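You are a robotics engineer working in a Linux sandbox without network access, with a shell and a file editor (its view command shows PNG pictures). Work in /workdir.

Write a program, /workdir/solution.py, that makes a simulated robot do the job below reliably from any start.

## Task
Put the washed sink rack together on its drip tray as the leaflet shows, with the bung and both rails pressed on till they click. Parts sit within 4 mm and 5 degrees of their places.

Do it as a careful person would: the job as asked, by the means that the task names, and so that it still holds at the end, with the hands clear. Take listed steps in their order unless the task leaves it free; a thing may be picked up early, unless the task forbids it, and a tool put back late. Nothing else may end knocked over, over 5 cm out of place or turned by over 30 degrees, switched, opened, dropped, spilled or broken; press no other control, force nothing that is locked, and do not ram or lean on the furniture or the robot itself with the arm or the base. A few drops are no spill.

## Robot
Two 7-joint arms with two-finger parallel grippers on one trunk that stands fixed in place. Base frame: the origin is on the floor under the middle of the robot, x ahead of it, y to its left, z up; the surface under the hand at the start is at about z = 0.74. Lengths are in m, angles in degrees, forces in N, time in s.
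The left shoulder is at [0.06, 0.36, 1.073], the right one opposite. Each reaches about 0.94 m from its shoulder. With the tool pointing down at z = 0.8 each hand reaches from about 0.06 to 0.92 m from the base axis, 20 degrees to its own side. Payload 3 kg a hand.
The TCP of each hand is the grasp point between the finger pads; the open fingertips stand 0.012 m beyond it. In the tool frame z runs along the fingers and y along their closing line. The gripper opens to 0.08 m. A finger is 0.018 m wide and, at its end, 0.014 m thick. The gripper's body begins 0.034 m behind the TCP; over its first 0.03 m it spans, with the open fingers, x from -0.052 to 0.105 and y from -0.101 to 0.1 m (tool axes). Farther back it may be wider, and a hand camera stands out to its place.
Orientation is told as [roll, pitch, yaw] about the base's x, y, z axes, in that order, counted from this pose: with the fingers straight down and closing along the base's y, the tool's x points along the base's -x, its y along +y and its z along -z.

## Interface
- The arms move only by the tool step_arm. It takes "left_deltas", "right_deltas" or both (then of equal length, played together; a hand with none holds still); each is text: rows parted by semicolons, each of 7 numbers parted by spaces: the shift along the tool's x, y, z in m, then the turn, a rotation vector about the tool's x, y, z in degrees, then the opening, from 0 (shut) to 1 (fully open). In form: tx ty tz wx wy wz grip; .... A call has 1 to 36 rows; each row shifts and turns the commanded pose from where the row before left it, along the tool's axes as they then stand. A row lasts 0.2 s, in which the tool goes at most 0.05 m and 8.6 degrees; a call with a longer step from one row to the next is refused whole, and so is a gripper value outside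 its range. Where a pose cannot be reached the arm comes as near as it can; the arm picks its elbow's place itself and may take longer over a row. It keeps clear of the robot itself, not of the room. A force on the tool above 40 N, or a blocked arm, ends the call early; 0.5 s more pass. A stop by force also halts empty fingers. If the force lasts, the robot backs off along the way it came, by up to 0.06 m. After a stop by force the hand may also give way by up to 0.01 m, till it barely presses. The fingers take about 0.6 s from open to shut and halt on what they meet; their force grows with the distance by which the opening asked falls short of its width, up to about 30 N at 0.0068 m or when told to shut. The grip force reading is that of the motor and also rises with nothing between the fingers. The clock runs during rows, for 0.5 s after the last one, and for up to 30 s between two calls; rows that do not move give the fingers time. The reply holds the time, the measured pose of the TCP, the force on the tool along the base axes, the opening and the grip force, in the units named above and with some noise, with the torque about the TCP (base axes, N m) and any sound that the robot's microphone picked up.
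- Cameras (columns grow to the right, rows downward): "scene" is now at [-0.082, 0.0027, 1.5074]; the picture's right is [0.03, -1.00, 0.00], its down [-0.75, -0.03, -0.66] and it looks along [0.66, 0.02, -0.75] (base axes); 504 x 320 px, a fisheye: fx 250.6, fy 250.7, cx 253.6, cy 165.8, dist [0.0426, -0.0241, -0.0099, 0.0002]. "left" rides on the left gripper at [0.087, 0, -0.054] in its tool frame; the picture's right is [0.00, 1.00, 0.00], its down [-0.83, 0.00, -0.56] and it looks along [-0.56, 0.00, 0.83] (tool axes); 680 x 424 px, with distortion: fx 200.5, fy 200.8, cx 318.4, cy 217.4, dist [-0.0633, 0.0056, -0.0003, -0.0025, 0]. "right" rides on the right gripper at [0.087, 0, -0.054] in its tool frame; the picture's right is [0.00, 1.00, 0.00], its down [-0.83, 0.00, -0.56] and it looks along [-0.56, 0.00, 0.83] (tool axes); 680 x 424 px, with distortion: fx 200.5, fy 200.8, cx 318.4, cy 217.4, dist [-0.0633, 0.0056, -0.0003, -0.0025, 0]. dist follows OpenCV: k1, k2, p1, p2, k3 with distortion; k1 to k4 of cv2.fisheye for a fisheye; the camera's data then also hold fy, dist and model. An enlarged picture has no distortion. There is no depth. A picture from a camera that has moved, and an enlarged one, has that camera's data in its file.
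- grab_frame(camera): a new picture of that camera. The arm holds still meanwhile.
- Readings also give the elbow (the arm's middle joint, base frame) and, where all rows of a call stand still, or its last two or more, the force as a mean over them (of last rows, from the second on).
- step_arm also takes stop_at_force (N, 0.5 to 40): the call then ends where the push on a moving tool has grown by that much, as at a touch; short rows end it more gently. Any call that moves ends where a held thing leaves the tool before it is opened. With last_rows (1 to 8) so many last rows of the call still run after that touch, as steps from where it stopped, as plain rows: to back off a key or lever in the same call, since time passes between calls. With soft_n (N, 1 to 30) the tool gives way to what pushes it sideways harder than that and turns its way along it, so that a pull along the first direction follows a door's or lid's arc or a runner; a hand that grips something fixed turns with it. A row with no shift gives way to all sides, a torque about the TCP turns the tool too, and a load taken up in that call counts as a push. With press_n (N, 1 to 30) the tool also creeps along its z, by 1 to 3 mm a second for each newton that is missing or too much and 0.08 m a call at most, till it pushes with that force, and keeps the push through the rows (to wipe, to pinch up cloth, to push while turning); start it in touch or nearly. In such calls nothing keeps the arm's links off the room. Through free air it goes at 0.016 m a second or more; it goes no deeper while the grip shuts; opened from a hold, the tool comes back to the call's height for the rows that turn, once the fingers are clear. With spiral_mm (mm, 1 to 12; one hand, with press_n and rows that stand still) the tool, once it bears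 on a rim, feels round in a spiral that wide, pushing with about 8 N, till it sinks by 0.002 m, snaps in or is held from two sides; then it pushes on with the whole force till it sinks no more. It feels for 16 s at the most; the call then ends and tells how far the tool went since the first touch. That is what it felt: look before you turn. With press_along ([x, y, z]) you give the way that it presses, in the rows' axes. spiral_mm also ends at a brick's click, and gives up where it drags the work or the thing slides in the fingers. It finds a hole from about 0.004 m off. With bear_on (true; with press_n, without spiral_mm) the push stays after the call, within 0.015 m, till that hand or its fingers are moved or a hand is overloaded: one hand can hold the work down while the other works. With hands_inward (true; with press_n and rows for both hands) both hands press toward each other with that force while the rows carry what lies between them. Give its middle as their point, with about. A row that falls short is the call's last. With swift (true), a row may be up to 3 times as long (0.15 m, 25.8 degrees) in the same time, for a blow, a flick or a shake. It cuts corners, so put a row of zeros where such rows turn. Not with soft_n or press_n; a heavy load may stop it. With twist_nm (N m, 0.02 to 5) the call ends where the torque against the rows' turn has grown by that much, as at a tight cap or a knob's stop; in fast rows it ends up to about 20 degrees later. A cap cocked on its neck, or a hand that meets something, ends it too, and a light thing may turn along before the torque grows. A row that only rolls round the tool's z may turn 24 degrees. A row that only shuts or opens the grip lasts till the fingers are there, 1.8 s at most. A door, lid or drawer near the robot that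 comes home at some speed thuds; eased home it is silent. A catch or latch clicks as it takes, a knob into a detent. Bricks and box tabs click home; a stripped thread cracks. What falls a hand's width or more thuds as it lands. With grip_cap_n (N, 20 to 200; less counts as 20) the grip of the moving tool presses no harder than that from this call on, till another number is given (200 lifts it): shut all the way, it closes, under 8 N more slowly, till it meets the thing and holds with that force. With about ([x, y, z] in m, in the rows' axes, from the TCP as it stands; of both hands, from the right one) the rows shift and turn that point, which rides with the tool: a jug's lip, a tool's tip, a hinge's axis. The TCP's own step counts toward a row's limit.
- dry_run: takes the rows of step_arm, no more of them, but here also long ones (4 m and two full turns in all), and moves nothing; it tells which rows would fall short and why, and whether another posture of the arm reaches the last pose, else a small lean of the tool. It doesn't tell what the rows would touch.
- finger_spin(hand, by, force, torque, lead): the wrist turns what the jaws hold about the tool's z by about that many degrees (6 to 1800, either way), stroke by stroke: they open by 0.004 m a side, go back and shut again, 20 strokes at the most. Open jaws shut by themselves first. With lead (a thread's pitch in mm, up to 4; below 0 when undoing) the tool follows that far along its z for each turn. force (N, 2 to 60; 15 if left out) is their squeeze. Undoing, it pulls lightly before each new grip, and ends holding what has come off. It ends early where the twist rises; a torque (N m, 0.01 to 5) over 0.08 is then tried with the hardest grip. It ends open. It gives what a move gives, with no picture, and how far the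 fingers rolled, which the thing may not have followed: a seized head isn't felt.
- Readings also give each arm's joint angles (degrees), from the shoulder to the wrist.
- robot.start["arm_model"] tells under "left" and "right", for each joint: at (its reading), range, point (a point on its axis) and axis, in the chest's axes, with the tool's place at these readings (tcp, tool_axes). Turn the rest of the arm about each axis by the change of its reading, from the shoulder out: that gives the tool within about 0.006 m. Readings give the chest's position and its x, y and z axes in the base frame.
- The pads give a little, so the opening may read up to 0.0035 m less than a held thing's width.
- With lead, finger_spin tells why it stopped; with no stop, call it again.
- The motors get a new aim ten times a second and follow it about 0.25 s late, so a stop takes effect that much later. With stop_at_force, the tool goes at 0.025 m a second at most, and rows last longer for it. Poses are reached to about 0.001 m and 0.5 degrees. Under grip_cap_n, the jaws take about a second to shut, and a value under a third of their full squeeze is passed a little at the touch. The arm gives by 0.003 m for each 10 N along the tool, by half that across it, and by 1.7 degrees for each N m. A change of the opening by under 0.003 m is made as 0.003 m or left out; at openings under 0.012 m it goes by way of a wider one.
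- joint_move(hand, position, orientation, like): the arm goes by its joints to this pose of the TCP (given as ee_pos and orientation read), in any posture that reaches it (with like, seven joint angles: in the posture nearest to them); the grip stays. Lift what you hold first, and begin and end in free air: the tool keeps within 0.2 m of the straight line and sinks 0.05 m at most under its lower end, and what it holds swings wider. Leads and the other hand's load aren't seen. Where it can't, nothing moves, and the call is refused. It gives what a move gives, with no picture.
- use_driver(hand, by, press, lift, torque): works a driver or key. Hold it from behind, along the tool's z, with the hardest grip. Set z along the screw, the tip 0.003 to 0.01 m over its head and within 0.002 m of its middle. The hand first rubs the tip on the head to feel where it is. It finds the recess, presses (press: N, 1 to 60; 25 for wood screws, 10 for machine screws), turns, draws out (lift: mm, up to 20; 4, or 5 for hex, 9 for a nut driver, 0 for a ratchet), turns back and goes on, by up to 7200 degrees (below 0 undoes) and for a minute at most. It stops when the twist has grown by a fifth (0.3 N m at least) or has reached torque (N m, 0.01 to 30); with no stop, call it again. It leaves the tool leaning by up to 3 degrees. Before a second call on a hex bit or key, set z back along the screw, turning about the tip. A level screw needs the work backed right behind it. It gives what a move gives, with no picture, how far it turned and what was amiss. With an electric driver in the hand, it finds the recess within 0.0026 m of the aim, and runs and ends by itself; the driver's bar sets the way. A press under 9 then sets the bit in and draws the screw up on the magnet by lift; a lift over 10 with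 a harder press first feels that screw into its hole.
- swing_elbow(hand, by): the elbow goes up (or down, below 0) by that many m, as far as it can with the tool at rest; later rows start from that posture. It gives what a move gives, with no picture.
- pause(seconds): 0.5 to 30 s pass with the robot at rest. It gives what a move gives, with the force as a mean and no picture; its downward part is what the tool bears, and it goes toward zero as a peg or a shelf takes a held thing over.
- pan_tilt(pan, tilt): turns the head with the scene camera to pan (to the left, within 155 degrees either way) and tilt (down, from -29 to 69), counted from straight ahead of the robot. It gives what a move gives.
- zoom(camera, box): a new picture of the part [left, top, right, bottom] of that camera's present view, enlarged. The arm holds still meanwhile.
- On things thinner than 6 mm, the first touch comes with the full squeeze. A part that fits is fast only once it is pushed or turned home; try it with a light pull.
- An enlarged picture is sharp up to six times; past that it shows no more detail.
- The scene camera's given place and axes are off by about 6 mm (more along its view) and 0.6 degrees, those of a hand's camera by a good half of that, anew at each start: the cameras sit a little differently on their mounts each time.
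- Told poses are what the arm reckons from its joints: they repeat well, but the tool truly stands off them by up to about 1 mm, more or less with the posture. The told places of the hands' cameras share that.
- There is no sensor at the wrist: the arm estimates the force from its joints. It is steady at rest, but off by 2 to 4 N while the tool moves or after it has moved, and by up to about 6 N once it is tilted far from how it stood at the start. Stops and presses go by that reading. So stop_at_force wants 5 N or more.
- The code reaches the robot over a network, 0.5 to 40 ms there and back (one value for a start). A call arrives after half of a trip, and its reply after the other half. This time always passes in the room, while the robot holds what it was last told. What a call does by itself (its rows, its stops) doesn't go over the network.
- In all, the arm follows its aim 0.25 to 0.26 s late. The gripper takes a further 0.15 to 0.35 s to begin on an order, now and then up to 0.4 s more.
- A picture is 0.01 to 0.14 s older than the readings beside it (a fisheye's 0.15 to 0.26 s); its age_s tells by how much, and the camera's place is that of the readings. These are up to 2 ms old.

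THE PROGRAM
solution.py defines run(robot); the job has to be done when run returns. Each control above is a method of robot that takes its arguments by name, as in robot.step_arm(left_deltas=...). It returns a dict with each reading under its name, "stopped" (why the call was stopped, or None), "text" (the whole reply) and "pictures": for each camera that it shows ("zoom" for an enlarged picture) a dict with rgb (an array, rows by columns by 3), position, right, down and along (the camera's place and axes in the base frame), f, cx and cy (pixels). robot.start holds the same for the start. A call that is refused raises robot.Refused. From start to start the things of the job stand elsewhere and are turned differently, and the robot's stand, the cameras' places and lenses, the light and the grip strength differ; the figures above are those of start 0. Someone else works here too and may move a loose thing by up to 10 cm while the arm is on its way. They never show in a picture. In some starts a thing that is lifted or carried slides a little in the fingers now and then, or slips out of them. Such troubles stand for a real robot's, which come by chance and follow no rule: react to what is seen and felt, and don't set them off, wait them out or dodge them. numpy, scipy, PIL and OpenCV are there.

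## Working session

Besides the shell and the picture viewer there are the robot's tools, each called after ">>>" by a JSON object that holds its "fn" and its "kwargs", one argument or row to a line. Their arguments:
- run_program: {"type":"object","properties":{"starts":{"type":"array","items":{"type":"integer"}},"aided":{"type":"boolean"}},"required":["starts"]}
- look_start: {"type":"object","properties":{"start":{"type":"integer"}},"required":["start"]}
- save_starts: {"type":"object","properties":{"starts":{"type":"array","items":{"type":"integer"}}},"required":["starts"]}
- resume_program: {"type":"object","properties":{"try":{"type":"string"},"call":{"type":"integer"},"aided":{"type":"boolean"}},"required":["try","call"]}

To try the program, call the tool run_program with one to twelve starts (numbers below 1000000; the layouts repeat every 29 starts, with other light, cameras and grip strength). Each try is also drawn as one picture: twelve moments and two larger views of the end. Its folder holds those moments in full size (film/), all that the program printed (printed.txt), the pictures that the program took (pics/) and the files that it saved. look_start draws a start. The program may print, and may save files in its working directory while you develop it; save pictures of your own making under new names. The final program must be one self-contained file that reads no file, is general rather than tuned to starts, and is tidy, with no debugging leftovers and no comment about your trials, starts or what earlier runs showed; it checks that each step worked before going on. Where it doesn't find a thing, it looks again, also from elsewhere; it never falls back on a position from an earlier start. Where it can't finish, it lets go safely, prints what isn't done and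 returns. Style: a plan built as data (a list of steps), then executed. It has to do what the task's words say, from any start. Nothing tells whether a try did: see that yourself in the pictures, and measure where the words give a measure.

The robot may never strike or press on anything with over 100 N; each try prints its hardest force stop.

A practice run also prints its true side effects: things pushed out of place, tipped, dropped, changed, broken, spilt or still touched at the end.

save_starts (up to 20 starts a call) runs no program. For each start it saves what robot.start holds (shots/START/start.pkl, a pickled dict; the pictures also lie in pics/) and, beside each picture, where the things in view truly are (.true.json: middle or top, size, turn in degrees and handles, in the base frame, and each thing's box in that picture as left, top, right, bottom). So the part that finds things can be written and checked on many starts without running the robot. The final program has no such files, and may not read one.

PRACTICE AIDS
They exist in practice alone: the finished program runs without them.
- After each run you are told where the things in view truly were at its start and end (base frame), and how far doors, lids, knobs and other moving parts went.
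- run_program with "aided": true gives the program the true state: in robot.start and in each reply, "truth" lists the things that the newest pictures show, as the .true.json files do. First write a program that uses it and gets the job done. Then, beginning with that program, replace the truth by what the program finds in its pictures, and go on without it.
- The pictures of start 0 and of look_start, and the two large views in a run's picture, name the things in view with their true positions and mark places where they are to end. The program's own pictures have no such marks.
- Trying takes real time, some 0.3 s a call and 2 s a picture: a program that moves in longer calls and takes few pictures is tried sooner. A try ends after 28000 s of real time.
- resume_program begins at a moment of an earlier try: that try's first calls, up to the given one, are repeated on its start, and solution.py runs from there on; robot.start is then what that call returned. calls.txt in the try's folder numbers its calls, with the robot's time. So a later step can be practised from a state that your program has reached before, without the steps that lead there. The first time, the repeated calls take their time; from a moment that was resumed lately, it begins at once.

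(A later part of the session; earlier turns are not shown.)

>>> {"fn": "run_program", "kwargs": {
  "starts": [7019,7020,7021,7022,7023,7024]
}}

```text
start 7019: the program ran to its end; ended at 856 s after 440 calls; force stops 0; side effects: none; picture: runs/079_start7019/film.png
truly, at the start (base frame, m): rack end middle [0.819, -0.124, 0.77], turned -83.0 degrees; rack end middle [0.777, -0.189, 0.77], turned 94.0 degrees; rack rod middle [0.714, 0.458, 0.759], turned -176.0 degrees; rack rod middle [0.746, 0.46, 0.759], turned -176.0 degrees; rack rod middle [0.778, 0.463, 0.759], turned -176.0 degrees; rack rod middle [0.81, 0.465, 0.759], turned -176.0 degrees; rack rod middle [0.842, 0.468, 0.759], turned -176.0 degrees; rack rod middle [0.874, 0.47, 0.759], turned -176.0 degrees; rack rod middle [0.906, 0.473, 0.759], turned -176.0 degrees; plate hoop middle [0.841, -0.303, 0.778], turned -87.0 degrees; plate hoop middle [0.843, -0.342, 0.778], turned -87.0 degrees; chopstick holder middle [0.593, -0.251, 0.785], turned -113.0 degrees; cross divider middle [0.585, -0.339, 0.792], turned -66.0 degrees; drain bung middle [0.712, -0.242, 0.752], turned -98.0 degrees; clamp rail middle [0.613, 0.265, 0.747], turned 0.0 degrees; clamp rail middle [0.557, 0.019, 0.747], turned -10.0 degrees
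truly, at the end (base frame, m): rack end middle [0.775, 0.019, 0.774], turned -90.0 degrees; rack end middle [0.775, 0.249, 0.774], turned 90.0 degrees; rack rod middle [0.853, 0.134, 0.788], turned 0.0 degrees; rack rod middle [0.827, 0.134, 0.788], turned 0.0 degrees; rack rod middle [0.801, 0.134, 0.788], turned 0.0 degrees; rack rod middle [0.775, 0.134, 0.788], turned 0.0 degrees; rack rod middle [0.749, 0.134, 0.788], turned 0.0 degrees; rack rod middle [0.723, 0.134, 0.788], turned 0.0 degrees; rack rod middle [0.697, 0.134, 0.788], turned 0.0 degrees; plate hoop middle [0.775, 0.249, 0.828], turned 90.0 degrees; plate hoop middle [0.775, 0.019, 0.828], turned -90.0 degrees; chopstick holder middle [0.821, -0.038, 0.789], turned -90.0 degrees; cross divider middle [0.822, -0.038, 0.8], turned -90.0 degrees; drain bung middle [0.716, -0.038, 0.76], turned -68.0 degrees; clamp rail middle [0.775, 0.019, 0.801], turned 90.0 degrees; clamp rail middle [0.775, 0.249, 0.801], turned 90.0 degrees
left hoop: the left hoop does not sit in its place
The rack is together.

start 7020: the program ran to its end; ended at 809 s after 415 calls; force stops 0; side effects: none; picture: runs/079_start7020/film.png
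truly, at the start (base frame, m): rack end middle [0.776, -0.121, 0.77], turned -98.0 degrees; rack end middle [0.858, -0.207, 0.77], turned 86.0 degrees; rack rod middle [0.693, 0.475, 0.759], turned 169.0 degrees; rack rod middle [0.725, 0.469, 0.759], turned 169.0 degrees; rack rod middle [0.756, 0.463, 0.759], turned 169.0 degrees; rack rod middle [0.788, 0.457, 0.759], turned 169.0 degrees; rack rod middle [0.819, 0.451, 0.759], turned 169.0 degrees; rack rod middle [0.851, 0.445, 0.759], turned 169.0 degrees; rack rod middle [0.882, 0.439, 0.759], turned 169.0 degrees; plate hoop middle [0.841, -0.287, 0.778], turned -71.0 degrees; plate hoop middle [0.854, -0.325, 0.778], turned -71.0 degrees; chopstick holder middle [0.699, -0.202, 0.785], turned -96.0 degrees; cross divider middle [0.575, -0.262, 0.792], turned -68.0 degrees; drain bung middle [0.562, -0.188, 0.752], turned -115.0 degrees; clamp rail middle [0.6, 0.2, 0.747], turned -4.0 degrees; clamp rail middle [0.598, -0.044, 0.747], turned 14.0 degrees
truly, at the end (base frame, m): rack end middle [0.777, 0.018, 0.774], turned -90.0 degrees; rack end middle [0.776, 0.248, 0.774], turned 90.0 degrees; rack rod middle [0.854, 0.133, 0.788], turned 1.0 degrees; rack rod middle [0.829, 0.133, 0.788], turned 0.0 degrees; rack rod middle [0.803, 0.133, 0.788], turned 0.0 degrees; rack rod middle [0.777, 0.132, 0.788], turned 1.0 degrees; rack rod middle [0.751, 0.132, 0.788], turned 0.0 degrees; rack rod middle [0.725, 0.132, 0.788], turned 0.0 degrees; rack rod middle [0.698, 0.133, 0.788], turned 0.0 degrees; plate hoop middle [0.776, 0.248, 0.828], turned -90.0 degrees; plate hoop middle [0.778, 0.018, 0.828], turned -89.0 degrees; chopstick holder middle [0.823, -0.039, 0.789], turned -90.0 degrees; cross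 divider middle [0.822, -0.04, 0.8], turned -90.0 degrees; drain bung middle [0.717, -0.039, 0.76], turned 25.0 degrees; clamp rail middle [0.777, 0.018, 0.801], turned -90.0 degrees; clamp rail middle [0.776, 0.248, 0.801], turned 90.0 degrees
The rack is together.

start 7021: the program ran to its end; ended at 913 s after 448 calls; force stops 0; side effects: none; picture: runs/079_start7021/film.png
truly, at the start (base frame, m): rack end middle [0.763, -0.118, 0.77], turned -80.0 degrees; rack end middle [0.773, -0.19, 0.77], turned 93.0 degrees; rack rod middle [0.687, 0.432, 0.759], turned 174.0 degrees; rack rod middle [0.718, 0.429, 0.759], turned 174.0 degrees; rack rod middle [0.75, 0.426, 0.759], turned 174.0 degrees; rack rod middle [0.782, 0.422, 0.759], turned 174.0 degrees; rack rod middle [0.814, 0.419, 0.759], turned 174.0 degrees; rack rod middle [0.846, 0.416, 0.759], turned 174.0 degrees; rack rod middle [0.877, 0.412, 0.759], turned 174.0 degrees; plate hoop middle [0.93, -0.276, 0.778], turned -90.0 degrees; plate hoop middle [0.93, -0.316, 0.778], turned -90.0 degrees; chopstick holder middle [0.821, -0.263, 0.785], turned -96.0 degrees; cross divider middle [0.645, -0.33, 0.792], turned -94.0 degrees; drain bung middle [0.548, -0.169, 0.752], turned -116.0 degrees; clamp rail middle [0.586, 0.213, 0.747], turned 2.0 degrees; clamp rail middle [0.607, -0.002, 0.747], turned -15.0 degrees
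truly, at the end (base frame, m): rack end middle [0.776, 0.02, 0.774], turned -90.0 degrees; rack end middle [0.775, 0.25, 0.774], turned 90.0 degrees; rack rod middle [0.853, 0.135, 0.788], turned 0.0 degrees; rack rod middle [0.828, 0.135, 0.788], turned 0.0 degrees; rack rod middle [0.802, 0.134, 0.788], turned 0.0 degrees; rack rod middle [0.776, 0.134, 0.788], turned 0.0 degrees; rack rod middle [0.75, 0.135, 0.788], turned 0.0 degrees; rack rod middle [0.724, 0.134, 0.788], turned 0.0 degrees; rack rod middle [0.698, 0.134, 0.788], turned 0.0 degrees; plate hoop middle [0.777, 0.02, 0.828], turned -90.0 degrees; plate hoop middle [0.776, 0.25, 0.828], turned -89.0 degrees; chopstick holder middle [0.822, -0.037, 0.789], turned -90.0 degrees; cross divider middle [0.823, -0.037, 0.8], turned 91.0 degrees; drain bung middle [0.717, -0.038, 0.76], turned -96.0 degrees; clamp rail middle [0.776, 0.02, 0.801], turned -90.0 degrees; clamp rail middle [0.775, 0.25, 0.801], turned 90.0 degrees
left end: the right arm does not get where it should
right hoop: the right arm does not get where it should
The rack is together.

start 7022: the program ran to its end; ended at 1283 s after 548 calls; force stops 0; side effects: sr cup is still touched; picture: runs/079_start7022/film.png
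truly, at the start (base frame, m): rack end middle [0.841, -0.12, 0.77], turned -97.0 degrees; rack end middle [0.796, -0.179, 0.77], turned 90.0 degrees; rack rod middle [0.705, 0.442, 0.759], turned -170.0 degrees; rack rod middle [0.737, 0.447, 0.759], turned -170.0 degrees; rack rod middle [0.769, 0.452, 0.759], turned -170.0 degrees; rack rod middle [0.8, 0.458, 0.759], turned -170.0 degrees; rack rod middle [0.832, 0.463, 0.759], turned -170.0 degrees; rack rod middle [0.863, 0.469, 0.759], turned -170.0 degrees; rack rod middle [0.895, 0.474, 0.759], turned -170.0 degrees; plate hoop middle [0.834, -0.296, 0.778], turned -92.0 degrees; plate hoop middle [0.833, -0.336, 0.778], turned -92.0 degrees; chopstick holder middle [0.594, -0.269, 0.785], turned -116.0 degrees; cross divider middle [0.652, -0.363, 0.792], turned -83.0 degrees; drain bung middle [0.755, -0.232, 0.752], turned -56.0 degrees; clamp rail middle [0.561, 0.219, 0.747], turned 3.0 degrees; clamp rail middle [0.575, -0.015, 0.747], turned 12.0 degrees
truly, at the end (base frame, m): rack end middle [0.776, 0.021, 0.774], turned -90.0 degrees; rack end middle [0.775, 0.251, 0.774], turned 90.0 degrees; rack rod middle [0.853, 0.136, 0.788], turned 0.0 degrees; rack rod middle [0.828, 0.136, 0.788], turned 0.0 degrees; rack rod middle [0.802, 0.136, 0.788], turned 0.0 degrees; rack rod middle [0.776, 0.135, 0.788], turned 0.0 degrees; rack rod middle [0.75, 0.135, 0.788], turned 0.0 degrees; rack rod middle [0.723, 0.135, 0.788], turned 0.0 degrees; rack rod middle [0.697, 0.136, 0.788], turned 0.0 degrees; plate hoop middle [0.775, 0.021, 0.828], turned -89.0 degrees; plate hoop middle [0.775, 0.251, 0.828], turned -90.0 degrees; chopstick holder middle [0.5, 0.47, 0.998], turned -90.0 degrees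; cross divider middle [0.652, -0.363, 0.792], turned -83.0 degrees; drain bung middle [0.717, -0.037, 0.76], turned -60.0 degrees; clamp rail middle [0.775, 0.251, 0.801], turned 90.0 degrees; clamp rail middle [0.776, 0.021, 0.801], turned -90.0 degrees
bung: the right arm was stopped: stopped in row 6 (right hand): the held thing left the tool; the commanded pose is now the measured one
bung: no hand can get at the bung
holder: the right arm was stopped: stopped in row 17 (right hand): the held thing left the tool; the commanded pose is now the measured one
holder: the holder does not change hands
holder: the holder does not change hands
holder: the holder does not change hands
Stopping: it found no way there; nothing moved
The hands are not clear: it found no way there; nothing moved
Not done: holder, divider

start 7023: the program ran to its end; ended at 895 s after 428 calls; force stops 1, the hardest at 41 N; side effects: none; picture: runs/079_start7023/film.png
truly, at the start (base frame, m): rack end middle [0.8, -0.13, 0.77], turned -100.0 degrees; rack end middle [0.783, -0.192, 0.77], turned 87.0 degrees; rack rod middle [0.709, 0.509, 0.759], turned 160.0 degrees; rack rod middle [0.739, 0.498, 0.759], turned 160.0 degrees; rack rod middle [0.769, 0.487, 0.759], turned 160.0 degrees; rack rod middle [0.799, 0.476, 0.759], turned 160.0 degrees; rack rod middle [0.829, 0.465, 0.759], turned 160.0 degrees; rack rod middle [0.86, 0.455, 0.759], turned 160.0 degrees; rack rod middle [0.89, 0.444, 0.759], turned 160.0 degrees; plate hoop middle [0.828, -0.284, 0.778], turned -110.0 degrees; plate hoop middle [0.814, -0.322, 0.778], turned -110.0 degrees; chopstick holder middle [0.647, -0.266, 0.785], turned -91.0 degrees; cross divider middle [0.648,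 -0.361, 0.792], turned -73.0 degrees; drain bung middle [0.613, -0.189, 0.752], turned -98.0 degrees; clamp rail middle [0.542, 0.132, 0.747], turned 2.0 degrees; clamp rail middle [0.6, -0.042, 0.747], turned 2.0 degrees
truly, at the end (base frame, m): rack end middle [0.773, 0.016, 0.774], turned -89.0 degrees; rack end middle [0.769, 0.247, 0.774], turned 91.0 degrees; rack rod middle [0.849, 0.133, 0.788], turned 1.0 degrees; rack rod middle [0.823, 0.133, 0.788], turned 1.0 degrees; rack rod middle [0.797, 0.132, 0.788], turned 1.0 degrees; rack rod middle [0.771, 0.132, 0.788], turned 1.0 degrees; rack rod middle [0.746, 0.131, 0.788], turned 1.0 degrees; rack rod middle [0.72, 0.131, 0.788], turned 1.0 degrees; rack rod middle [0.694, 0.13, 0.788], turned 1.0 degrees; plate hoop middle [0.774, 0.016, 0.828], turned -89.0 degrees; plate hoop middle [0.77, 0.247, 0.828], turned 91.0 degrees; chopstick holder middle [0.819, -0.039, 0.789], turned -89.0 degrees; cross divider middle [0.819, -0.04, 0.8], turned -89.0 degrees; drain bung middle [0.714, -0.041, 0.76], turned 34.0 degrees; clamp rail middle [0.773, 0.016, 0.801], turned -89.0 degrees; clamp rail middle [0.769, 0.247, 0.801], turned 91.0 degrees
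The rack is together.

start 7024: the program ran to its end; ended at 861 s after 424 calls; force stops 0; side effects: none; picture: runs/079_start7024/film.png
truly, at the start (base frame, m): rack end middle [0.746, -0.122, 0.77], turned -95.0 degrees; rack end middle [0.814, -0.193, 0.77], turned 93.0 degrees; rack rod middle [0.714, 0.443, 0.759], turned 175.0 degrees; rack rod middle [0.746, 0.441, 0.759], turned 175.0 degrees; rack rod middle [0.778, 0.438, 0.759], turned 175.0 degrees; rack rod middle [0.81, 0.435, 0.759], turned 175.0 degrees; rack rod middle [0.842, 0.432, 0.759], turned 175.0 degrees; rack rod middle [0.874, 0.429, 0.759], turned 175.0 degrees; rack rod middle [0.905, 0.426, 0.759], turned 175.0 degrees; plate hoop middle [0.859, -0.292, 0.778], turned -114.0 degrees; plate hoop middle [0.843, -0.329, 0.778], turned -114.0 degrees; chopstick holder middle [0.696, -0.262, 0.785], turned -100.0 degrees; cross divider middle [0.624, -0.352, 0.792], turned -109.0 degrees; drain bung middle [0.605, -0.185, 0.752], turned -95.0 degrees; clamp rail middle [0.586, 0.258, 0.747], turned -13.0 degrees; clamp rail middle [0.579, 0.037, 0.747], turned 1.0 degrees
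truly, at the end (base frame, m): rack end middle [0.777, 0.019, 0.774], turned -90.0 degrees; rack end middle [0.775, 0.249, 0.774], turned 90.0 degrees; rack rod middle [0.854, 0.134, 0.788], turned 0.0 degrees; rack rod middle [0.828, 0.134, 0.788], turned 0.0 degrees; rack rod middle [0.802, 0.134, 0.788], turned 0.0 degrees; rack rod middle [0.776, 0.133, 0.788], turned 1.0 degrees; rack rod middle [0.75, 0.134, 0.788], turned 0.0 degrees; rack rod middle [0.724, 0.133, 0.788], turned 0.0 degrees; rack rod middle [0.698, 0.133, 0.788], turned 0.0 degrees; plate hoop middle [0.777, 0.019, 0.828], turned -90.0 degrees; plate hoop middle [0.776, 0.249, 0.828], turned 91.0 degrees; chopstick holder middle [0.822, -0.038, 0.789], turned -90.0 degrees; cross divider middle [0.822, -0.038, 0.8], turned 91.0 degrees; drain bung middle [0.717, -0.038, 0.76], turned -95.0 degrees; clamp rail middle [0.777, 0.019, 0.801], turned -90.0 degrees; clamp rail middle [0.775, 0.249, 0.801], turned 91.0 degrees
The rack is together.
```

```bash
cd /workdir && cat runs/079_start7022/printed.txt | tail -40 && grep -n "def unwind" -A40 src/d_arms.py && grep -n "wound_up" -B3 -A12 src/*.py | head -150
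```

```text
bung: the right arm was stopped: stopped in row 6 (right hand): the held thing left the tool; the commanded pose is now the measured one
bung: no hand can get at the bung
holder: the right arm was stopped: stopped in row 17 (right hand): the held thing left the tool; the commanded pose is now the measured one
holder: the holder does not change hands
holder: the holder does not change hands
holder: the holder does not change hands
Stopping: it found no way there; nothing moved
The hands are not clear: it found no way there; nothing moved
Not done: holder, divider
124:    def unwind(self):
125-        """Takes an easy posture for the tool's pose; there has to be free air all round."""
126-        orientation = Rotation.from_matrix((self.aim @ DOWN)[:3, :3]).as_euler("xyz", degrees=True)
127-        self.read(self.robot.joint_move(hand=self.side, position=(self.aim[:3, 3] / 1000).tolist(),
128-                                        orientation=orientation.tolist(), like=self.easy_joints))
129-        note("UNWOUND", self.side, self.joints, untwist(inv(self.pose) @ self.aim))  #dev
130-        self.aim = self.pose
131-
132-    def feel(self, target, force, pace):
133-        """Moves toward the target until something pushes back with this force; tells whether it did."""
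134-        return bool(self.follow(self.line(self.aim, target, pace), stop_at_force=force)["stopped"])
135-
136-    def feel_round(self):
137-        """Presses down lightly and feels round in a spiral until the load sinks."""
138-        self.follow([self.aim] * 2, press_n=10, spiral_mm=5, press_along=[float(value) for value in -self.aim[2, :3]])
139-        self.aim = self.pose
140-
141-    def wipe(self, move):
142-        """Bears lightly on what lies ahead of the fingertips and drags it along by a level move."""
143-        self.feel(self.aim @ shift(z=20), 7, 1.5)
144-        self.follow([shift(z=-5) @ self.aim] * 3)
145-        self.feel(move @ self.aim, 20, 3)
146-
147-    def set_grip(self, opening):
148-        self.grip = float(np.clip(opening, 0, 80))
149-        self.follow([self.aim] * 3)
150-
151-    def look(self, points=None):
152-        """An enlarged picture that shows these points, or else a wide one."""
153-        box = [95, 20, 545, 300]
154-        if points is not None:
155-            local = moved(inv(self.pose @ self.mount), points)
156-            flat = np.clip(local[:, :2] / np.maximum(local[:, 2:], 5), -1.3, 1.3)
157-            square = (flat ** 2).sum(1, keepdims=True)
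158-            flat *= 1 + self.lens["dist"][0] * square + self.lens["dist"][1] * square ** 2
159-            pixels = np.clip(flat * self.lens["f"] + (self.lens["cx"], self.lens["cy"]), 0, (680, 424))
160-            half = np.clip(((np.ptp(pixels, axis=0) + 20) / (680, 424)).max(), 1 / 6, 0.75) * np.array([340, 212])
161-            # If not all the points fit in, those behind the fingers are left out.
162-            middle = np.minimum((pixels.min(0) + pixels.max(0)) / 2, (680, pixels[:, 1].min() - 10 + half[1]))
163-            middle = np.clip(middle, half, (680, 424) - half)
164-            box = [int(value) for value in (*middle - half, *middle + half)]
src/d_arms.py-117-            raise Trouble(f"the {self.side} arm does not get where it should")
src/d_arms.py-118-
src/d_arms.py-119-    @property
src/d_arms.py:120:    def wound_up(self):
src/d_arms.py-121-        """The shoulder's first and third joints can turn against each other toward their ends."""
src/d_arms.py-122-        return min(abs(self.joints[0]), abs(self.joints[2])) > 80
src/d_arms.py-123-
src/d_arms.py-124-    def unwind(self):
src/d_arms.py-125-        """Takes an easy posture for the tool's pose; there has to be free air all round."""
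src/d_arms.py-126-        orientation = Rotation.from_matrix((self.aim @ DOWN)[:3, :3]).as_euler("xyz", degrees=True)
src/d_arms.py-127-        self.read(self.robot.joint_move(hand=self.side, position=(self.aim[:3, 3] / 1000).tolist(),
src/d_arms.py-128-                                        orientation=orientation.tolist(), like=self.easy_joints))
src/d_arms.py-129-        note("UNWOUND", self.side, self.joints, untwist(inv(self.pose) @ self.aim))  #dev
src/d_arms.py-130-        self.aim = self.pose
src/d_arms.py-131-
src/d_arms.py-132-    def feel(self, target, force, pace):
--
src/f_scene.py-199-            self.park(self.other(arm))
src/f_scene.py-200-            self.active = arm
src/f_scene.py-201-        for each in self.arms.values():
src/f_scene.py:202:            if each.wound_up:
src/f_scene.py-203-                self.park(each)
src/f_scene.py-204-                each.unwind()
src/f_scene.py-205-
src/f_scene.py-206-    def look_from(self, arm, pose, points=None):
src/f_scene.py-207-        self.use(arm)
src/f_scene.py-208-        arm.grip = 80.0
src/f_scene.py-209-        self.travel(arm, pose)
src/f_scene.py-210-        return arm.look(points)
src/f_scene.py-211-
src/f_scene.py-212-    def look_all_over(self, arm, nearer=0):
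src/f_scene.py-213-        return [self.look_from(arm, shift(-nearer, nearer * arm.sign / 2) @ arm.view(*view))
src/f_scene.py-214-                for view in SURVEY[arm.side]]
```

```bash
cd /workdir && cat src/g_job.py
```

```text
# ------------------------------------------------------------------------------ job

@dataclass
class Step:
    """Put a part of this kind at `place` on the thing named `base`.

    The part goes in by `depth`, and a light push brings it within `slack` of its place.
    """
    name: str
    kind: str
    base: str
    place: np.ndarray
    depth: float
    slack: float = 3.0
    clicks: bool = False

    @property
    def places(self):
        return [self.place @ turn for turn in ALIKE[self.kind]]


PLAN = [
    Step("bung", "bung", "tray", shift(*DRAIN, 7), 8.7, slack=10, clicks=True),
    Step("right end", "end", "tray", shift(*RIGHT_POCKET, TRAY_FLOOR), 11.6),
    Step("left end", "end", "tray", shift(*LEFT_POCKET, TRAY_FLOOR) @ HALF_TURN, 11.6),
    *[Step(f"rod {i + 1}", "rod", "left end", shift((i - 3) * NOTCH_PITCH, 115, ROD_HEIGHT) @ spin(Z, 90), 11)
      for i in range(7)],
    Step("left rail", "rail", "left end", shift(z=END_HEIGHT), 10, slack=4, clicks=True),
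    Step("right rail", "rail", "right end", shift(z=END_HEIGHT), 10, slack=4, clicks=True),
    Step("left hoop", "hoop", "left rail", shift(), RAIL_HEIGHT),
    Step("right hoop", "hoop", "right rail", shift(), RAIL_HEIGHT),
    Step("holder", "holder", "tray", shift(*HOLDER_POCKET, TRAY_FLOOR), 11.6),
    Step("divider", "divider", "holder", shift(z=3.3), 86.5),
]

# A hoop changes hands in the right rail, which both arms reach.
HOOP_RELAY = Step("hoop relay", "hoop", "right rail", shift(), RAIL_HEIGHT)

# The turns of a part that leave it looking the same.
ALIKE = {"bung": [spin(Z, turn) for turn in range(0, 360, 10)], "end": [np.eye(4)],
         "rod": [spin(Z, turn) @ spin(X, roll) for turn in (0, 180) for roll in range(-72, 73, 8)],
         **dict.fromkeys(("rail", "hoop", "holder", "divider"), [np.eye(4), HALF_TURN])}

# How far beside its seat a part is held while both are looked at, so that it doesn't hide the seat.
ASIDE = {"end": 30, "rail": 30, "hoop": 12}

# A part is first lifted this far; the fingers may slide that far up some parts and still hold them.
LIFT, GRIPPED_DEEP = 20, ("end", "holder")

MOVABLE = ("holder", "divider", "end", "bung", "rail")
TIGHT, AWKWARD, HOPELESS = 3.0, 5.5, 25.0
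TRIES, MISHAPS = 5, 8


@dataclass
class Choice:
    """A way to take a part to a seat, and what speaks against it; with `then`, the other hand takes over in the air."""
    cost: float
    grip: Grip
    seat: np.ndarray
    arm: Arm
    part: Thing
    then: "Choice" = None


class Job(Workplace):
    """Takes the parts and puts them in."""

    begun = None

    def seats(self, step):
        return [self.placed[step.base].pose @ place for place in step.places]

    def choose(self, parts, seats, things=None):
        best = Choice(HOPELESS, None, None, None, parts[0])
        for part in parts:
            others = [thing for thing in things or self.things if thing is not part]
            for arm in sorted(self.arms.values(), key=lambda arm: norm(arm.shoulder - part.middle)):
                taking = functools.partial(taking_cost, arm, part, others)
                cost, grip, seat = best_grip(arm, part.kind, seats, others, best.cost, taking)
                best = Choice(cost, grip, seat, arm, part) if grip else best
                if part.tipped:
                    best = self.choose_handover(arm, part, seats, others, best)
        return best

    def choose_handover(self, giver, part, seats, others, best):
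        """A better way, if there is one, in which this arm picks up a tipped part and hands it to the other."""
        taker = self.other(giver)
        costs = {grip: grip.cost + taking_cost(giver, part, others, grip, best.cost) for grip in SIDE_GRIPS[part.kind]}
        for first in sorted(costs, key=costs.get)[:12]:
            taking = functools.partial(meeting_cost, giver, first, taker)
            cost, grip, seat = best_grip(taker, part.kind, seats, others, best.cost - costs[first], taking)
            if grip:
                best = Choice(costs[first] + cost, first, seat, giver, part, Choice(cost, grip, seat, taker, part))
        return best

    def candidates(self, step):
        """The loose parts that the step may use; once it has had one in hand, it keeps to that."""
        parts = self.loose(step.kind) or [self.add(self.find(step.kind, self.things))]
        if not parts[0]:
            raise Trouble(f"no {step.kind} is to be seen")
        if self.begun in parts:
            return [self.begun]
        return [min(parts, key=lambda rod: rod.middle[0])] if step.kind == "rod" else parts

    # ---- taking and setting down

    def still_there(self, arm, part, grip):
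        """Takes a wide look at the part's place and tells whether all is as it was."""
        return self.nothing_moved(self.look_from(arm, arm.over(part.middle, arm.posture(part.pose @ grip.coming)[3])))

    def sight_part(self, part, support, picture):
        """Locates a part that is about to be taken; tells whether it is there."""
        # A bar's long edges still fit if it was pushed along them, so more of it has to.
        tries, least = near_and_far(1.5, 1.5, 0.5, 0, 0, 1), 0.68 if part.kind in ("end", "rail") else 0.42
        if support and part not in self.dropped:
            # Steel has faint outlines, so its wooden support tells better where it is.
            found = fit([support], [picture], np.array([1, 1, 0.4, 0, 0, 0.4]), self.things)
            note("support", untwist(inv(support.pose) @ found.move @ support.pose), found.support, found.count)  #dev
            if found.support > 0.5:
                self.move(self.with_riders(support), shift(z=-found.move[2, 3]) @ found.move)
                tries, least = [(np.eye(4), np.array([0.4, 0.4, 0.3, 0, 0, 0.2]))], 0.25
        found = locate(part, picture, tries, self.things)
        note("before take", untwist(inv(part.pose) @ found.move @ part.pose), found.support, found.count)  #dev
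        show(picture, self.without(part) + [Thing(part.kind, found.move @ part.pose)])  #dev
        if found.support > least:
            part.pose = shift(z=-found.move[2, 3]) @ found.move @ part.pose
        return found.support > least

    def take(self, choice):
        """Lifts the chosen part; gives False if the choice has to be made anew."""
        arm, part, grip = choice.arm, choice.part, choice.grip
        note("take", part.kind, arm.side, round(choice.cost, 1), grip.coming[:3, 3], arm.posture(part.pose @ grip.coming)[3:], arm.posture(choice.seat @ grip.holding)[3:])  #dev
        if not self.still_there(arm, part, grip):
            return False
        arm.grip = min(grip.opening + 20, 80)
        self.travel(arm, shift(z=50) @ part.pose @ grip.coming)
        if not self.nothing_moved(arm.look()):
            return False
        support = self.support_of(part)
        if not self.sight_part(part, support, arm.look(part.extent)) and part not in self.confirmed:
            self.find_again(part)
            return False
        self.load, self.confirmed = self.grasp(choice), []
        self.check_grip()
        arm.go(shift(z=LIFT) @ arm.aim, pace=6)
        self.check_grip()
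        if part.kind in GRIPPED_DEEP and self.stays_behind():
            self.stand(self.load.origin)
            return False
        if support and support.kind == "block":
            self.check_left_behind(support)
        if choice.then:
            self.hand_over(choice.then)
        return True

    @staticmethod
    def grasp(choice):
        """Closes the fingers on the part, unless they meet something on their way to it."""
        arm, part, grip = choice.arm, choice.part, choice.grip
        target, arm.grip = part.pose @ grip.coming, grip.opening
        arm.go(target @ shift(z=-25))
        if not arm.feel(target, 12, 5) or norm((arm.pose - target)[:3, 3]) < 3:
            arm.set_grip(0)
        note("gripped", arm.opening, untwist(inv(target) @ arm.pose), arm.force)  #dev
        hold = twist(untwist(inv(arm.pose) @ target) * (1, 0, 1, 0, 1, 0)) @ inv(grip.holding)
        return Load(arm, part, grip, hold, hold, part.pose, choice.seat, refuge=part.pose)

    def hand_over(self, choice):
        """The other hand takes the load in the air; whichever hand is then empty withdraws."""
        load, taker = self.load, choice.arm
        pose, _ = meeting(load.arm, load.grip, taker, choice.grip)
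        note("meeting", load.arm.posture(pose @ load.grip.holding), taker.posture(pose @ choice.grip.coming))  #dev
        self.travel(load.arm, pose @ load.grip.holding)
        self.sight_load(pose)
        try:
            taker.go(load.pose @ choice.grip.coming @ shift(z=-90))
            taken = self.grasp(choice)
            if not taken.firm:
                raise Trouble(f"the {load.part.kind} does not change hands")
            taken.origin, taken.refuge = load.origin, choice.seat
            self.load, self.active = taken, taker
        finally:
            empty = self.other(self.active)
            empty.set_grip(empty.opening + 5)
            empty.go(empty.aim @ shift(z=-70), pace=15)
            for arm in (empty, self.active):
                arm.go(parking(arm))
        self.use(taker)
        self.check_grip()

    def stays_behind(self):
        """Looks whether the load has slid so far on being lifted that it hangs by the very fingertips."""
        load = self.load
        load.part.pose = load.pose
        picture = load.arm.look(np.r_[load.part.corners, moved(load.origin, load.part.shape.corners)])
        tries = [(load.sag(depth), HELD) for depth in range(0, LIFT + 1, 5)]
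        found = best_fit([load.part], [picture], tries, self.things, picture.tool, margin=0.1)
        drop = (load.part.middle - moved(found.move, load.part.middle))[2]
        note("lifted", load.part.kind, drop, found.support, found.count, [(round(f.support, 2), f.count) for f in (best_fit([load.part], [picture], [t], self.things, picture.tool) for t in tries)])  #dev
        show(picture, self.without(load.part) + [Thing(load.part.kind, found.move @ load.part.pose)], "l")  #dev
        return found.support > 0.5 and drop > SAG - 3

    def check_left_behind(self, block):
        """A hoop that jams in its block lifts the block too."""
        load = self.load
        load.part.pose = load.pose
        picture = load.arm.look(block.corners)
        flat, free = (fit([block], [picture], np.array(spread), self.things)
                      for spread in ((1, 1, 0.4, 0, 0, 0.8), (3, 3, 6, 5, 2, 2)))
        rise = (moved(free.move, block.corners) - block.corners)[:, 2].max()
        note("block", flat.support, free.support, rise)  #dev
        if free.support > flat.support + 0.2 and rise > 4:
            raise Trouble("the hoop jams in its block")

    def check_grip(self):
        if not self.load.firm:
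            raise Trouble(f"the {self.load.part.kind} is not in the fingers")

    def let_go(self):
        load, self.load = self.load, None
        load.part.pose = load.pose
        load.arm.follow([shift(z=max((load.arm.pose - load.arm.aim)[2, 3], 0)) @ load.arm.aim] * 2)
        load.arm.set_grip(load.grip.width + 4.5)
        load.arm.go(load.arm.aim @ shift(z=-25), pace=8)

    def look_at_load(self, seat):
        """A picture that shows the part in the fingers and its seat, and the part's fit in it."""
        load = self.load
        self.check_grip()
        load.part.pose = load.pose
        surroundings = seat[:3, 3] + 40 * np.array([X, -X, Y, -Y])
        picture = load.arm.look(np.r_[load.part.extent, moved(seat, load.part.shape.corners), surroundings])
        # A rod's outline tells little about its distance from the camera.
        spread, margin = (HELD * (1, 1, 0.3, 1, 0.3, 1), 0.2) if load.part.kind == "rod" else (HELD, 0.04)
        tries = [(np.eye(4), spread), (load.sag(0), spread), (load.sag(SAG / 2), HELD * (3, 1, 2.5, 3, 3, 1))]
        found = locate(load.part, picture, tries, self.things, picture.tool, margin)
        note("in hand", untwist(inv(picture.tool) @ found.move @ picture.tool), found.support, found.count)  #dev
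        show(picture, self.without(load.part) + [Thing(load.part.kind, found.move @ load.part.pose)], "h")  #dev
        return picture, found

    def look_from_side(self, base):
        """A picture of the load by the other hand's camera, whose place is trued on the rack round `base`."""
        part, watcher = self.load.part, self.other(self.load.arm)
        watcher.go(watcher.view(part.middle, 330, -60 * watcher.sign, 52))
        picture = watcher.look(np.r_[part.corners, base.corners])
        watcher.go(parking(watcher))
        found = best_fit(without_rods(self.placed.values()), [picture], near_and_far(1, 1, 1, 0, 0, 0.2), self.things,
                         upright_at(base.pose), margin=0.01)
        note("side rack", untwist(inv(base.pose) @ found.move @ base.pose), found.support, found.count)  #dev
        picture.tool = inv(found.move) @ picture.tool
        return picture

    def second_opinion(self, picture, found, base):
        """The hand's own camera sees a hoop end on and may miss that it has slid; gives the fit to go by."""
        load, pictures = self.load, [picture, self.look_from_side(base)]
        tries = [(load.sag(depth), HELD * (1.3, 1, 1.3, 2, 1.3, 1)) for depth in range(0, SAG + 1, 5)]
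        second = best_fit([load.part], pictures, tries, self.things, picture.tool, margin=0)
        apart = norm(moved(second.move, load.part.corners) - moved(found.move, load.part.corners), axis=1).max()
        note("second", untwist(inv(picture.tool) @ second.move @ load.part.pose @ inv(load.first_hold)), second.support, second.count, "apart", apart)  #dev
        show(pictures[1], self.without(load.part) + [Thing(load.part.kind, second.move @ load.part.pose)], "s")  #dev
        return second if apart > 1.5 and second.support > 0.45 else found

    def correct_hold(self, picture, found):
        load = self.load
        if found.support < 0.36:
            raise Trouble(f"the {load.part.kind} does not lie in the fingers as it should")
        load.part.pose = found.move @ load.part.pose
        load.hold = inv(picture.tool) @ load.part.pose

    def sight_load(self, seat):
        """Locates the part in the fingers."""
        self.correct_hold(*self.look_at_load(seat))

    def set_down(self, pose, look=True):
        """Stands the load on the table or wherever else `pose` is."""
        load = self.load
        self.travel(load.arm, shift(z=SAG + 15) @ load.tool_for(pose))
        if look:
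            self.sight_load(pose)
        load.arm.go(shift(z=SAG + 12) @ load.tool_for(pose), pace=8)
        load.arm.trim(0.5)
        self.stand(pose)

    def stand(self, pose):
        """Lowers the load, which hangs just over `pose`, and lets go of it."""
        part = self.load.part
        self.sink(pose, 2, 2.5)
        self.let_go()
        part.pose = pose

    def sink(self, pose, slack, pace):
        """Lowers the load toward the pose with a light push; tells whether it came within `slack` of it."""
< truncated lines 295-300 >
...ose) < slack:
                return True
        return False

    def free_places(self, part):
        """The nearest places on the table that leave the hand room all round."""
        axes = [np.arange(low + 70, high - 69, 30) for low, high in WORKTOP]
        spots = np.stack(np.meshgrid(*axes), -1).reshape(-1, 2)
        taken = np.concatenate([thing.cloud[::3, :2] for thing in self.things])
        radius = norm(part.shape.high[:2])
        spots = [spot for spot in spots if norm(taken - spot, axis=1).min() > radius + 75]
        spots.sort(key=lambda spot: norm(spot - part.pose[:2, 3]))
        return [shift(*spot - part.pose[:2, 3]) @ part.pose for spot in spots[:12:2]]

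    def make_room(self, parts, seats, cost):
        """Sets aside the neighbour that is most in the way of a grip; tells whether there was one."""
        near = [thing for thing in self.loose(*MOVABLE) if thing not in parts
                and any(norm(part.cloud - thing.middle, axis=1).min() < 130 for part in parts)]
        near.sort(key=lambda thing: -thing.shape.high[2])
        costs = {thing: self.choose(parts, seats, self.without(thing)).cost for thing in near}
        for thing in sorted(near, key=costs.get):
            if costs[thing] < cost - 2 or cost == HOPELESS:
                choice = self.choose([thing], self.free_places(thing))
                note("make room", thing.kind, cost, costs[thing], choice.cost)  #dev
                if choice.cost < cost:
                    if self.take(choice):
                        self.set_down(choice.seat)
                    return True
        return False

    def poise_over(self, arm, part, tool):
        """Brings the shut fingertips just over the part, with the hand turned like `tool` and straight above it."""
        rise = part.corners[:, 2].max() - moved(tool, FINGERTIPS * Z)[2]
        arm.set_grip(0)
        self.travel(arm, shift(z=rise + 7) @ tool)

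    def slide_clear(self, rail, seats, cost):
        """Slides a rail that leaves no room for a finger beside it, if that helps; tells whether it does."""
        others = self.without(rail)
        slid = [Thing("rail", rail.pose @ shift(x, y)) for y in (14, -14, 0) for x in (0, 25, -25)]
        slid = [thing for thing in slid if room_round(thing.shape.boxes, shift(z=5) @ thing.pose, others).min() > 4]
        choice = self.choose(slid or [rail], seats, others)
        note("slide", cost, choice.cost, (choice.part.pose - rail.pose)[:3, 3])  #dev
        if choice.cost > cost - 1.5:
            return False
        arm, move = choice.arm, choice.part.pose @ inv(rail.pose)
        if self.still_there(arm, rail, choice.grip):
            self.poise_over(arm, rail, rail.pose @ choice.grip.coming)
            arm.wipe(move)
            self.lift_off(arm)
            rail.pose = move @ rail.pose
            found = best_fit([rail], [arm.look(rail.corners)], near_and_far(2, 2, 0.4, 0, 0, 1), self.things)
            note("slid", untwist(inv(rail.pose) @ found.move @ rail.pose), found.support)  #dev
            if found.support > 0.5:
                rail.pose = shift(z=-found.move[2, 3]) @ found.move @ rail.pose
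        return True

    def drag_out(self, part):
        """Drags a fallen part into the open with the fingertips, if they reach it."""
        others, cloud = self.without(part), part.cloud
        spot = cloud[(2 * cloud[:, 2] - norm((cloud - part.middle)[:, :2], axis=1)).argmax()]
        move, offers = shift(*way_out(part, others)), []
        for arm, yaw, lean in itertools.product(self.arms.values(), range(0, 360, 30), (0, 15, 30)):
            tool = tool_pose(spot, yaw, -lean * Y) @ shift(z=-FINGERTIPS)
            cost = max(stance_cost(arm, pose, 0, others, part, HOPELESS) for pose in (tool, move @ tool))
            offers.append((cost + lean / 10, arm, tool))
        cost, arm, tool = min(offers, key=lambda offer: offer[0])
        note("drag", part.kind, spot, move[:3, 3], cost, arm.side, arm.posture(tool)[3:])  #dev
        if cost < HOPELESS:
            self.use(arm)
            arm.set_grip(0)
            self.travel(arm, shift(z=60) @ tool @ shift(z=-8))
            if not arm.feel(tool @ shift(z=-8), 10, 5) or arm.pose[2, 3] < tool[2, 3] + 15:
                arm.wipe(move)
                part.pose = move @ part.pose
            self.lift_off(arm)

    @staticmethod
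    def lift_off(arm):
        arm.go(shift(z=40) @ arm.aim, pace=8)
        arm.set_grip(50)

    def fetch(self, step):
        """Takes a part for the step, making room and changing hands if need be; gives its seat."""
        for attempt in range(2 * TRIES):
            parts, seats = self.candidates(step), self.seats(step)
            choice, relay = self.choose(parts, seats), False
            if step.kind == "rail" and choice.cost > TIGHT and choice.part not in self.dropped and attempt < TRIES:
                if self.slide_clear(choice.part, seats, choice.cost):
                    continue
            if choice.cost > AWKWARD:
                unhindered = self.without(*self.loose(*MOVABLE))
                stages = self.stages(step.kind)
                relay = self.choose(parts, stages, unhindered).cost + 2 < self.choose(parts, seats, unhindered).cost
                relay &= all(part in self.dropped or norm(part.middle - stage[:3, 3]) > 60
                             for part in parts for stage in stages)
                if relay:
                    seats, choice = stages, self.choose(parts, stages)
            if choice.cost > AWKWARD and self.make_room(parts, seats, choice.cost):
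                continue
            if choice.cost == HOPELESS:
                if choice.part in self.dropped:
                    self.drag_out(choice.part)
                self.find_again(choice.part)
                raise Trouble(f"no hand can get at the {step.kind}")
            if self.take(choice):
                self.begun = choice.part
                if not relay:
                    return choice.seat
                self.load.refuge = choice.seat
                if step.kind == "hoop":
                    self.put_in(HOOP_RELAY, choice.seat)
                else:
                    self.set_down(choice.seat)
                self.dropped.discard(choice.part)
        raise Trouble(f"the {step.kind} does not stay where it is seen")

    def stages(self, kind):
        """Places where a part can wait for a better grip, or for the other hand."""
        if kind == "hoop":
            return self.seats(HOOP_RELAY) if "right hoop" not in self.placed else []
        if kind == "rod":
            slots = [rest.pose @ slot for rest in self.loose("rest") for slot in CARRIED["rest"][1]]
            taken = [rod.middle for rod in self.loose("rod") if rod not in self.dropped]
            slots.sort(key=lambda slot: -min([norm(slot[:3, 3] - middle) for middle in taken], default=-slot[0, 3]))
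            return [slot @ turn for slot in slots[:1] for turn in ALIKE[kind]]
        on_floor = [self.placed["tray"].pose @ shift(0, y, TRAY_FLOOR) for y in (-35, -20)]
        on_rods = [shift(z=ROD_HEIGHT + ROD_RADIUS) @ place for place in on_floor if kind == "rail"]
        places = on_rods if "rod 1" in self.placed else on_floor
        return [place @ turn for place in places for turn in (np.eye(4), HALF_TURN)]

    # ---- putting in

    def line_up(self, step, place, side):
        """Holds the load near its seat, on that side if there is room, and locates both; gives the seat."""
        load, base = self.load, self.placed[step.base]
        seat = base.pose @ place
        hovers = [shift(0, way * ASIDE.get(step.kind, 0), step.depth + SAG + 6) @ load.tool_for(seat)
                  for way in (side, -side, 0)]
        self.travel(load.arm, max(hovers, key=lambda tool: min(
            load.arm.reach_to_spare(tool), self.room_at(tool, load.grip.width), 4)))
        picture, found = self.look_at_load(seat)
        self.follow_rack([picture], seat[:3, 3])
        self.correct_hold(picture, self.second_opinion(picture, found, base) if step.kind == "hoop" else found)
        bases = [thing for thing in self.placed.values() if thing.kind == base.kind]
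        found = fit(bases, [picture], np.array([0.5, 0.5, 0.4, 0, 0, 0.15]), self.things, upright_at(seat))
        note("base", moved(found.move, seat[:3, 3]) - seat[:3, 3], heading(found.move), found.support, found.count)  #dev
        show(picture, self.things)  #dev
        return (found.move if found.support > 0.45 else np.eye(4)) @ base.pose @ place

    def lower(self, step, seat):
        """Lowers the load into its seat, feeling round if it sticks; tells whether it went in."""
        load, arm = self.load, self.load.arm
        arm.go(shift(z=step.depth + SAG + 6) @ load.tool_for(seat), pace=8)
        if not arm.feel(shift(z=step.depth + 3) @ load.tool_for(seat), 10, 4):
            arm.trim(0.45)
        if self.sink(seat, step.slack, 1.5 if step.depth < 20 else 3):
            return True
        sag = load.height_over(seat) - step.depth
        if sag > 2:
            note("SAGGED", sag)  #dev
            load.hold = load.slide(min(sag / norm(arm.pose[2, [0, 2]]), SAG)) @ load.hold
            return False
        self.sight_load(seat)
        if load.height_over(seat) > step.slack:
            note("SPIRAL")  #dev
            arm.feel_round()
            arm.feel(shift(z=min(-load.height_over(seat) - 2, 0)) @ arm.aim, 8, 2)
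            note("down", (load.pose - seat)[:3, 3], load.arm.force)  #dev
            self.check_grip()
        return load.height_over(seat) < step.slack

    @staticmethod
    def press(arm, force):
        arm.follow([shift(z=-i) @ arm.aim for i in range(1, 30)], stop_at_force=force)

    def put_in(self, step, seat):
        """Puts the load in, clicks it home if it has a catch, lets go and sees that it sits."""
        load, base = self.load, self.placed[step.base]
        arm, clicks = load.arm, load.arm.clicks
        place = min(step.places, key=lambda place: norm((base.pose @ place - seat)[:3, :3]))
        for attempt in range(TRIES):
            seat = self.line_up(step, place, -arm.sign * (-1) ** attempt)
            if self.lower(step, seat):
                if step.clicks and arm.clicks == clicks:
                    if attempt and step.slack > step.depth:
                        arm.feel_round()
                    self.press(arm, 28)
                    note("pressed", (load.pose - seat)[:3, 3], arm.clicks - clicks)  #dev
                if not step.clicks or arm.clicks > clicks or attempt > 0:
                    break
            elif attempt and not step.clicks and load.height_over(seat) < 6.5:
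                # It stops a little short each time, so it is home and has slid in the fingers.
                break
            note("RETRY")  #dev
            arm.go(shift(z=max(step.depth + 12 - load.height_over(seat), 5)) @ arm.aim, pace=6)
        else:
            raise Trouble(f"the {step.name} does not go in")
        self.let_go()
        for force in (28, 35):
            if step.clicks and arm.clicks == clicks:
                note("FINGERTIPS")  #dev
                self.poise_over(arm, load.part, tool_pose(load.part.middle, arm.posture(arm.aim)[3]))
                self.press(arm, force)
                self.lift_off(arm)
        seated = self.sits(arm, load.part, base, place)
        if step.clicks and arm.clicks > clicks:
            load.part.pose = base.pose @ place
        elif step.clicks or not seated:
            if seated and step.kind == "rail" and load.part in self.dropped:
                # A rail looks the same upside down, but does not click that way.
                load.part.pose = load.part.pose @ spin(X, 180, load.part.shape.middle)
            self.dropped.add(load.part)
            raise Trouble(f"the {step.name} does not {'click' if seated else 'sit in its place'}")

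    def sits(self, arm, part, base, place):
        """Looks whether the part is in its place; if not, notes where it is."""
        part.pose = base.pose @ place
        picture = arm.look(np.r_[part.corners, part.middle + 40 * np.array([X, -X, Y, -Y])])
        self.follow_rack([picture], part.middle)
        part.pose = base.pose @ place
        if part.kind == "end" and right_way_round(part, [picture], self.things) is not part:
            part.pose = part.pose @ HALF_TURN
            return False
        found = fit([part], [picture], 0.7 * FREE, self.things, shift(*part.middle))
        if found.support < 0.55:
            found = best_fit([part], [picture], near_and_far(*1.5 * FREE), self.things, shift(*part.middle))
        off = untwist(shift(*-part.middle) @ found.move @ shift(*part.middle))
        note("after", off, found.support, found.count)  #dev
        show(picture, self.things)  #dev
        if found.support < 0.42 or norm(off[:3]) > 3.5 or norm(off[3:]) > 4.5:
            part.pose = found.move @ part.pose
            return False
        return True

    # ---- steps

    def free_hand(self):
        """After a mishap: puts back what is held, else lowers it where it is, and looks for what was lost."""
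        arm, load = self.active, self.load
        if load and load.firm:
            load.hold = load.first_hold
            try:
                self.use(arm)
                return self.set_down(load.refuge, look=False)
            except Trouble:
                arm.feel(shift(z=TABLE - arm.aim[2, 3]) @ arm.aim, 8, 3)
        self.load = None
        if load:
            arm.set_grip(load.grip.width + 4)
        arm.go(arm.aim @ shift(z=-30), pace=8)
        if load:
            load.part.pose = load.landing()
            self.dropped.add(load.part)
            self.begun = load.part
            self.find_again(load.part)

    def do(self, step):
        for attempt in range(MISHAPS):
            try:
                if attempt:
                    self.free_hand()
                seat = self.fetch(step)
                part = self.load.part
                self.put_in(step, seat)
                self.placed[step.name] = part
                return
            except Trouble as trouble:
                print(f"{step.name}: {trouble}")
        raise Trouble(f"the {step.name} failed {MISHAPS} times")

    def withdraw(self):
        """Leaves both hands empty and clear of the work."""
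        if self.load:
            self.free_hand()
        for arm in self.arms.values():
            self.park(arm)


def run(robot):
    job = Job(robot)
    try:
        job.survey()
        for step in PLAN:
            job.do(step)
    except (Trouble, robot.Refused) as trouble:
        print(f"Stopping: {trouble}")
    try:
        job.withdraw()
    except (Trouble, robot.Refused) as trouble:
        print(f"The hands are not clear: {trouble}")
    undone = [step.name for step in PLAN if step.name not in job.placed]
    print("Not done: " + ", ".join(undone) if undone else "The rack is together.")
```

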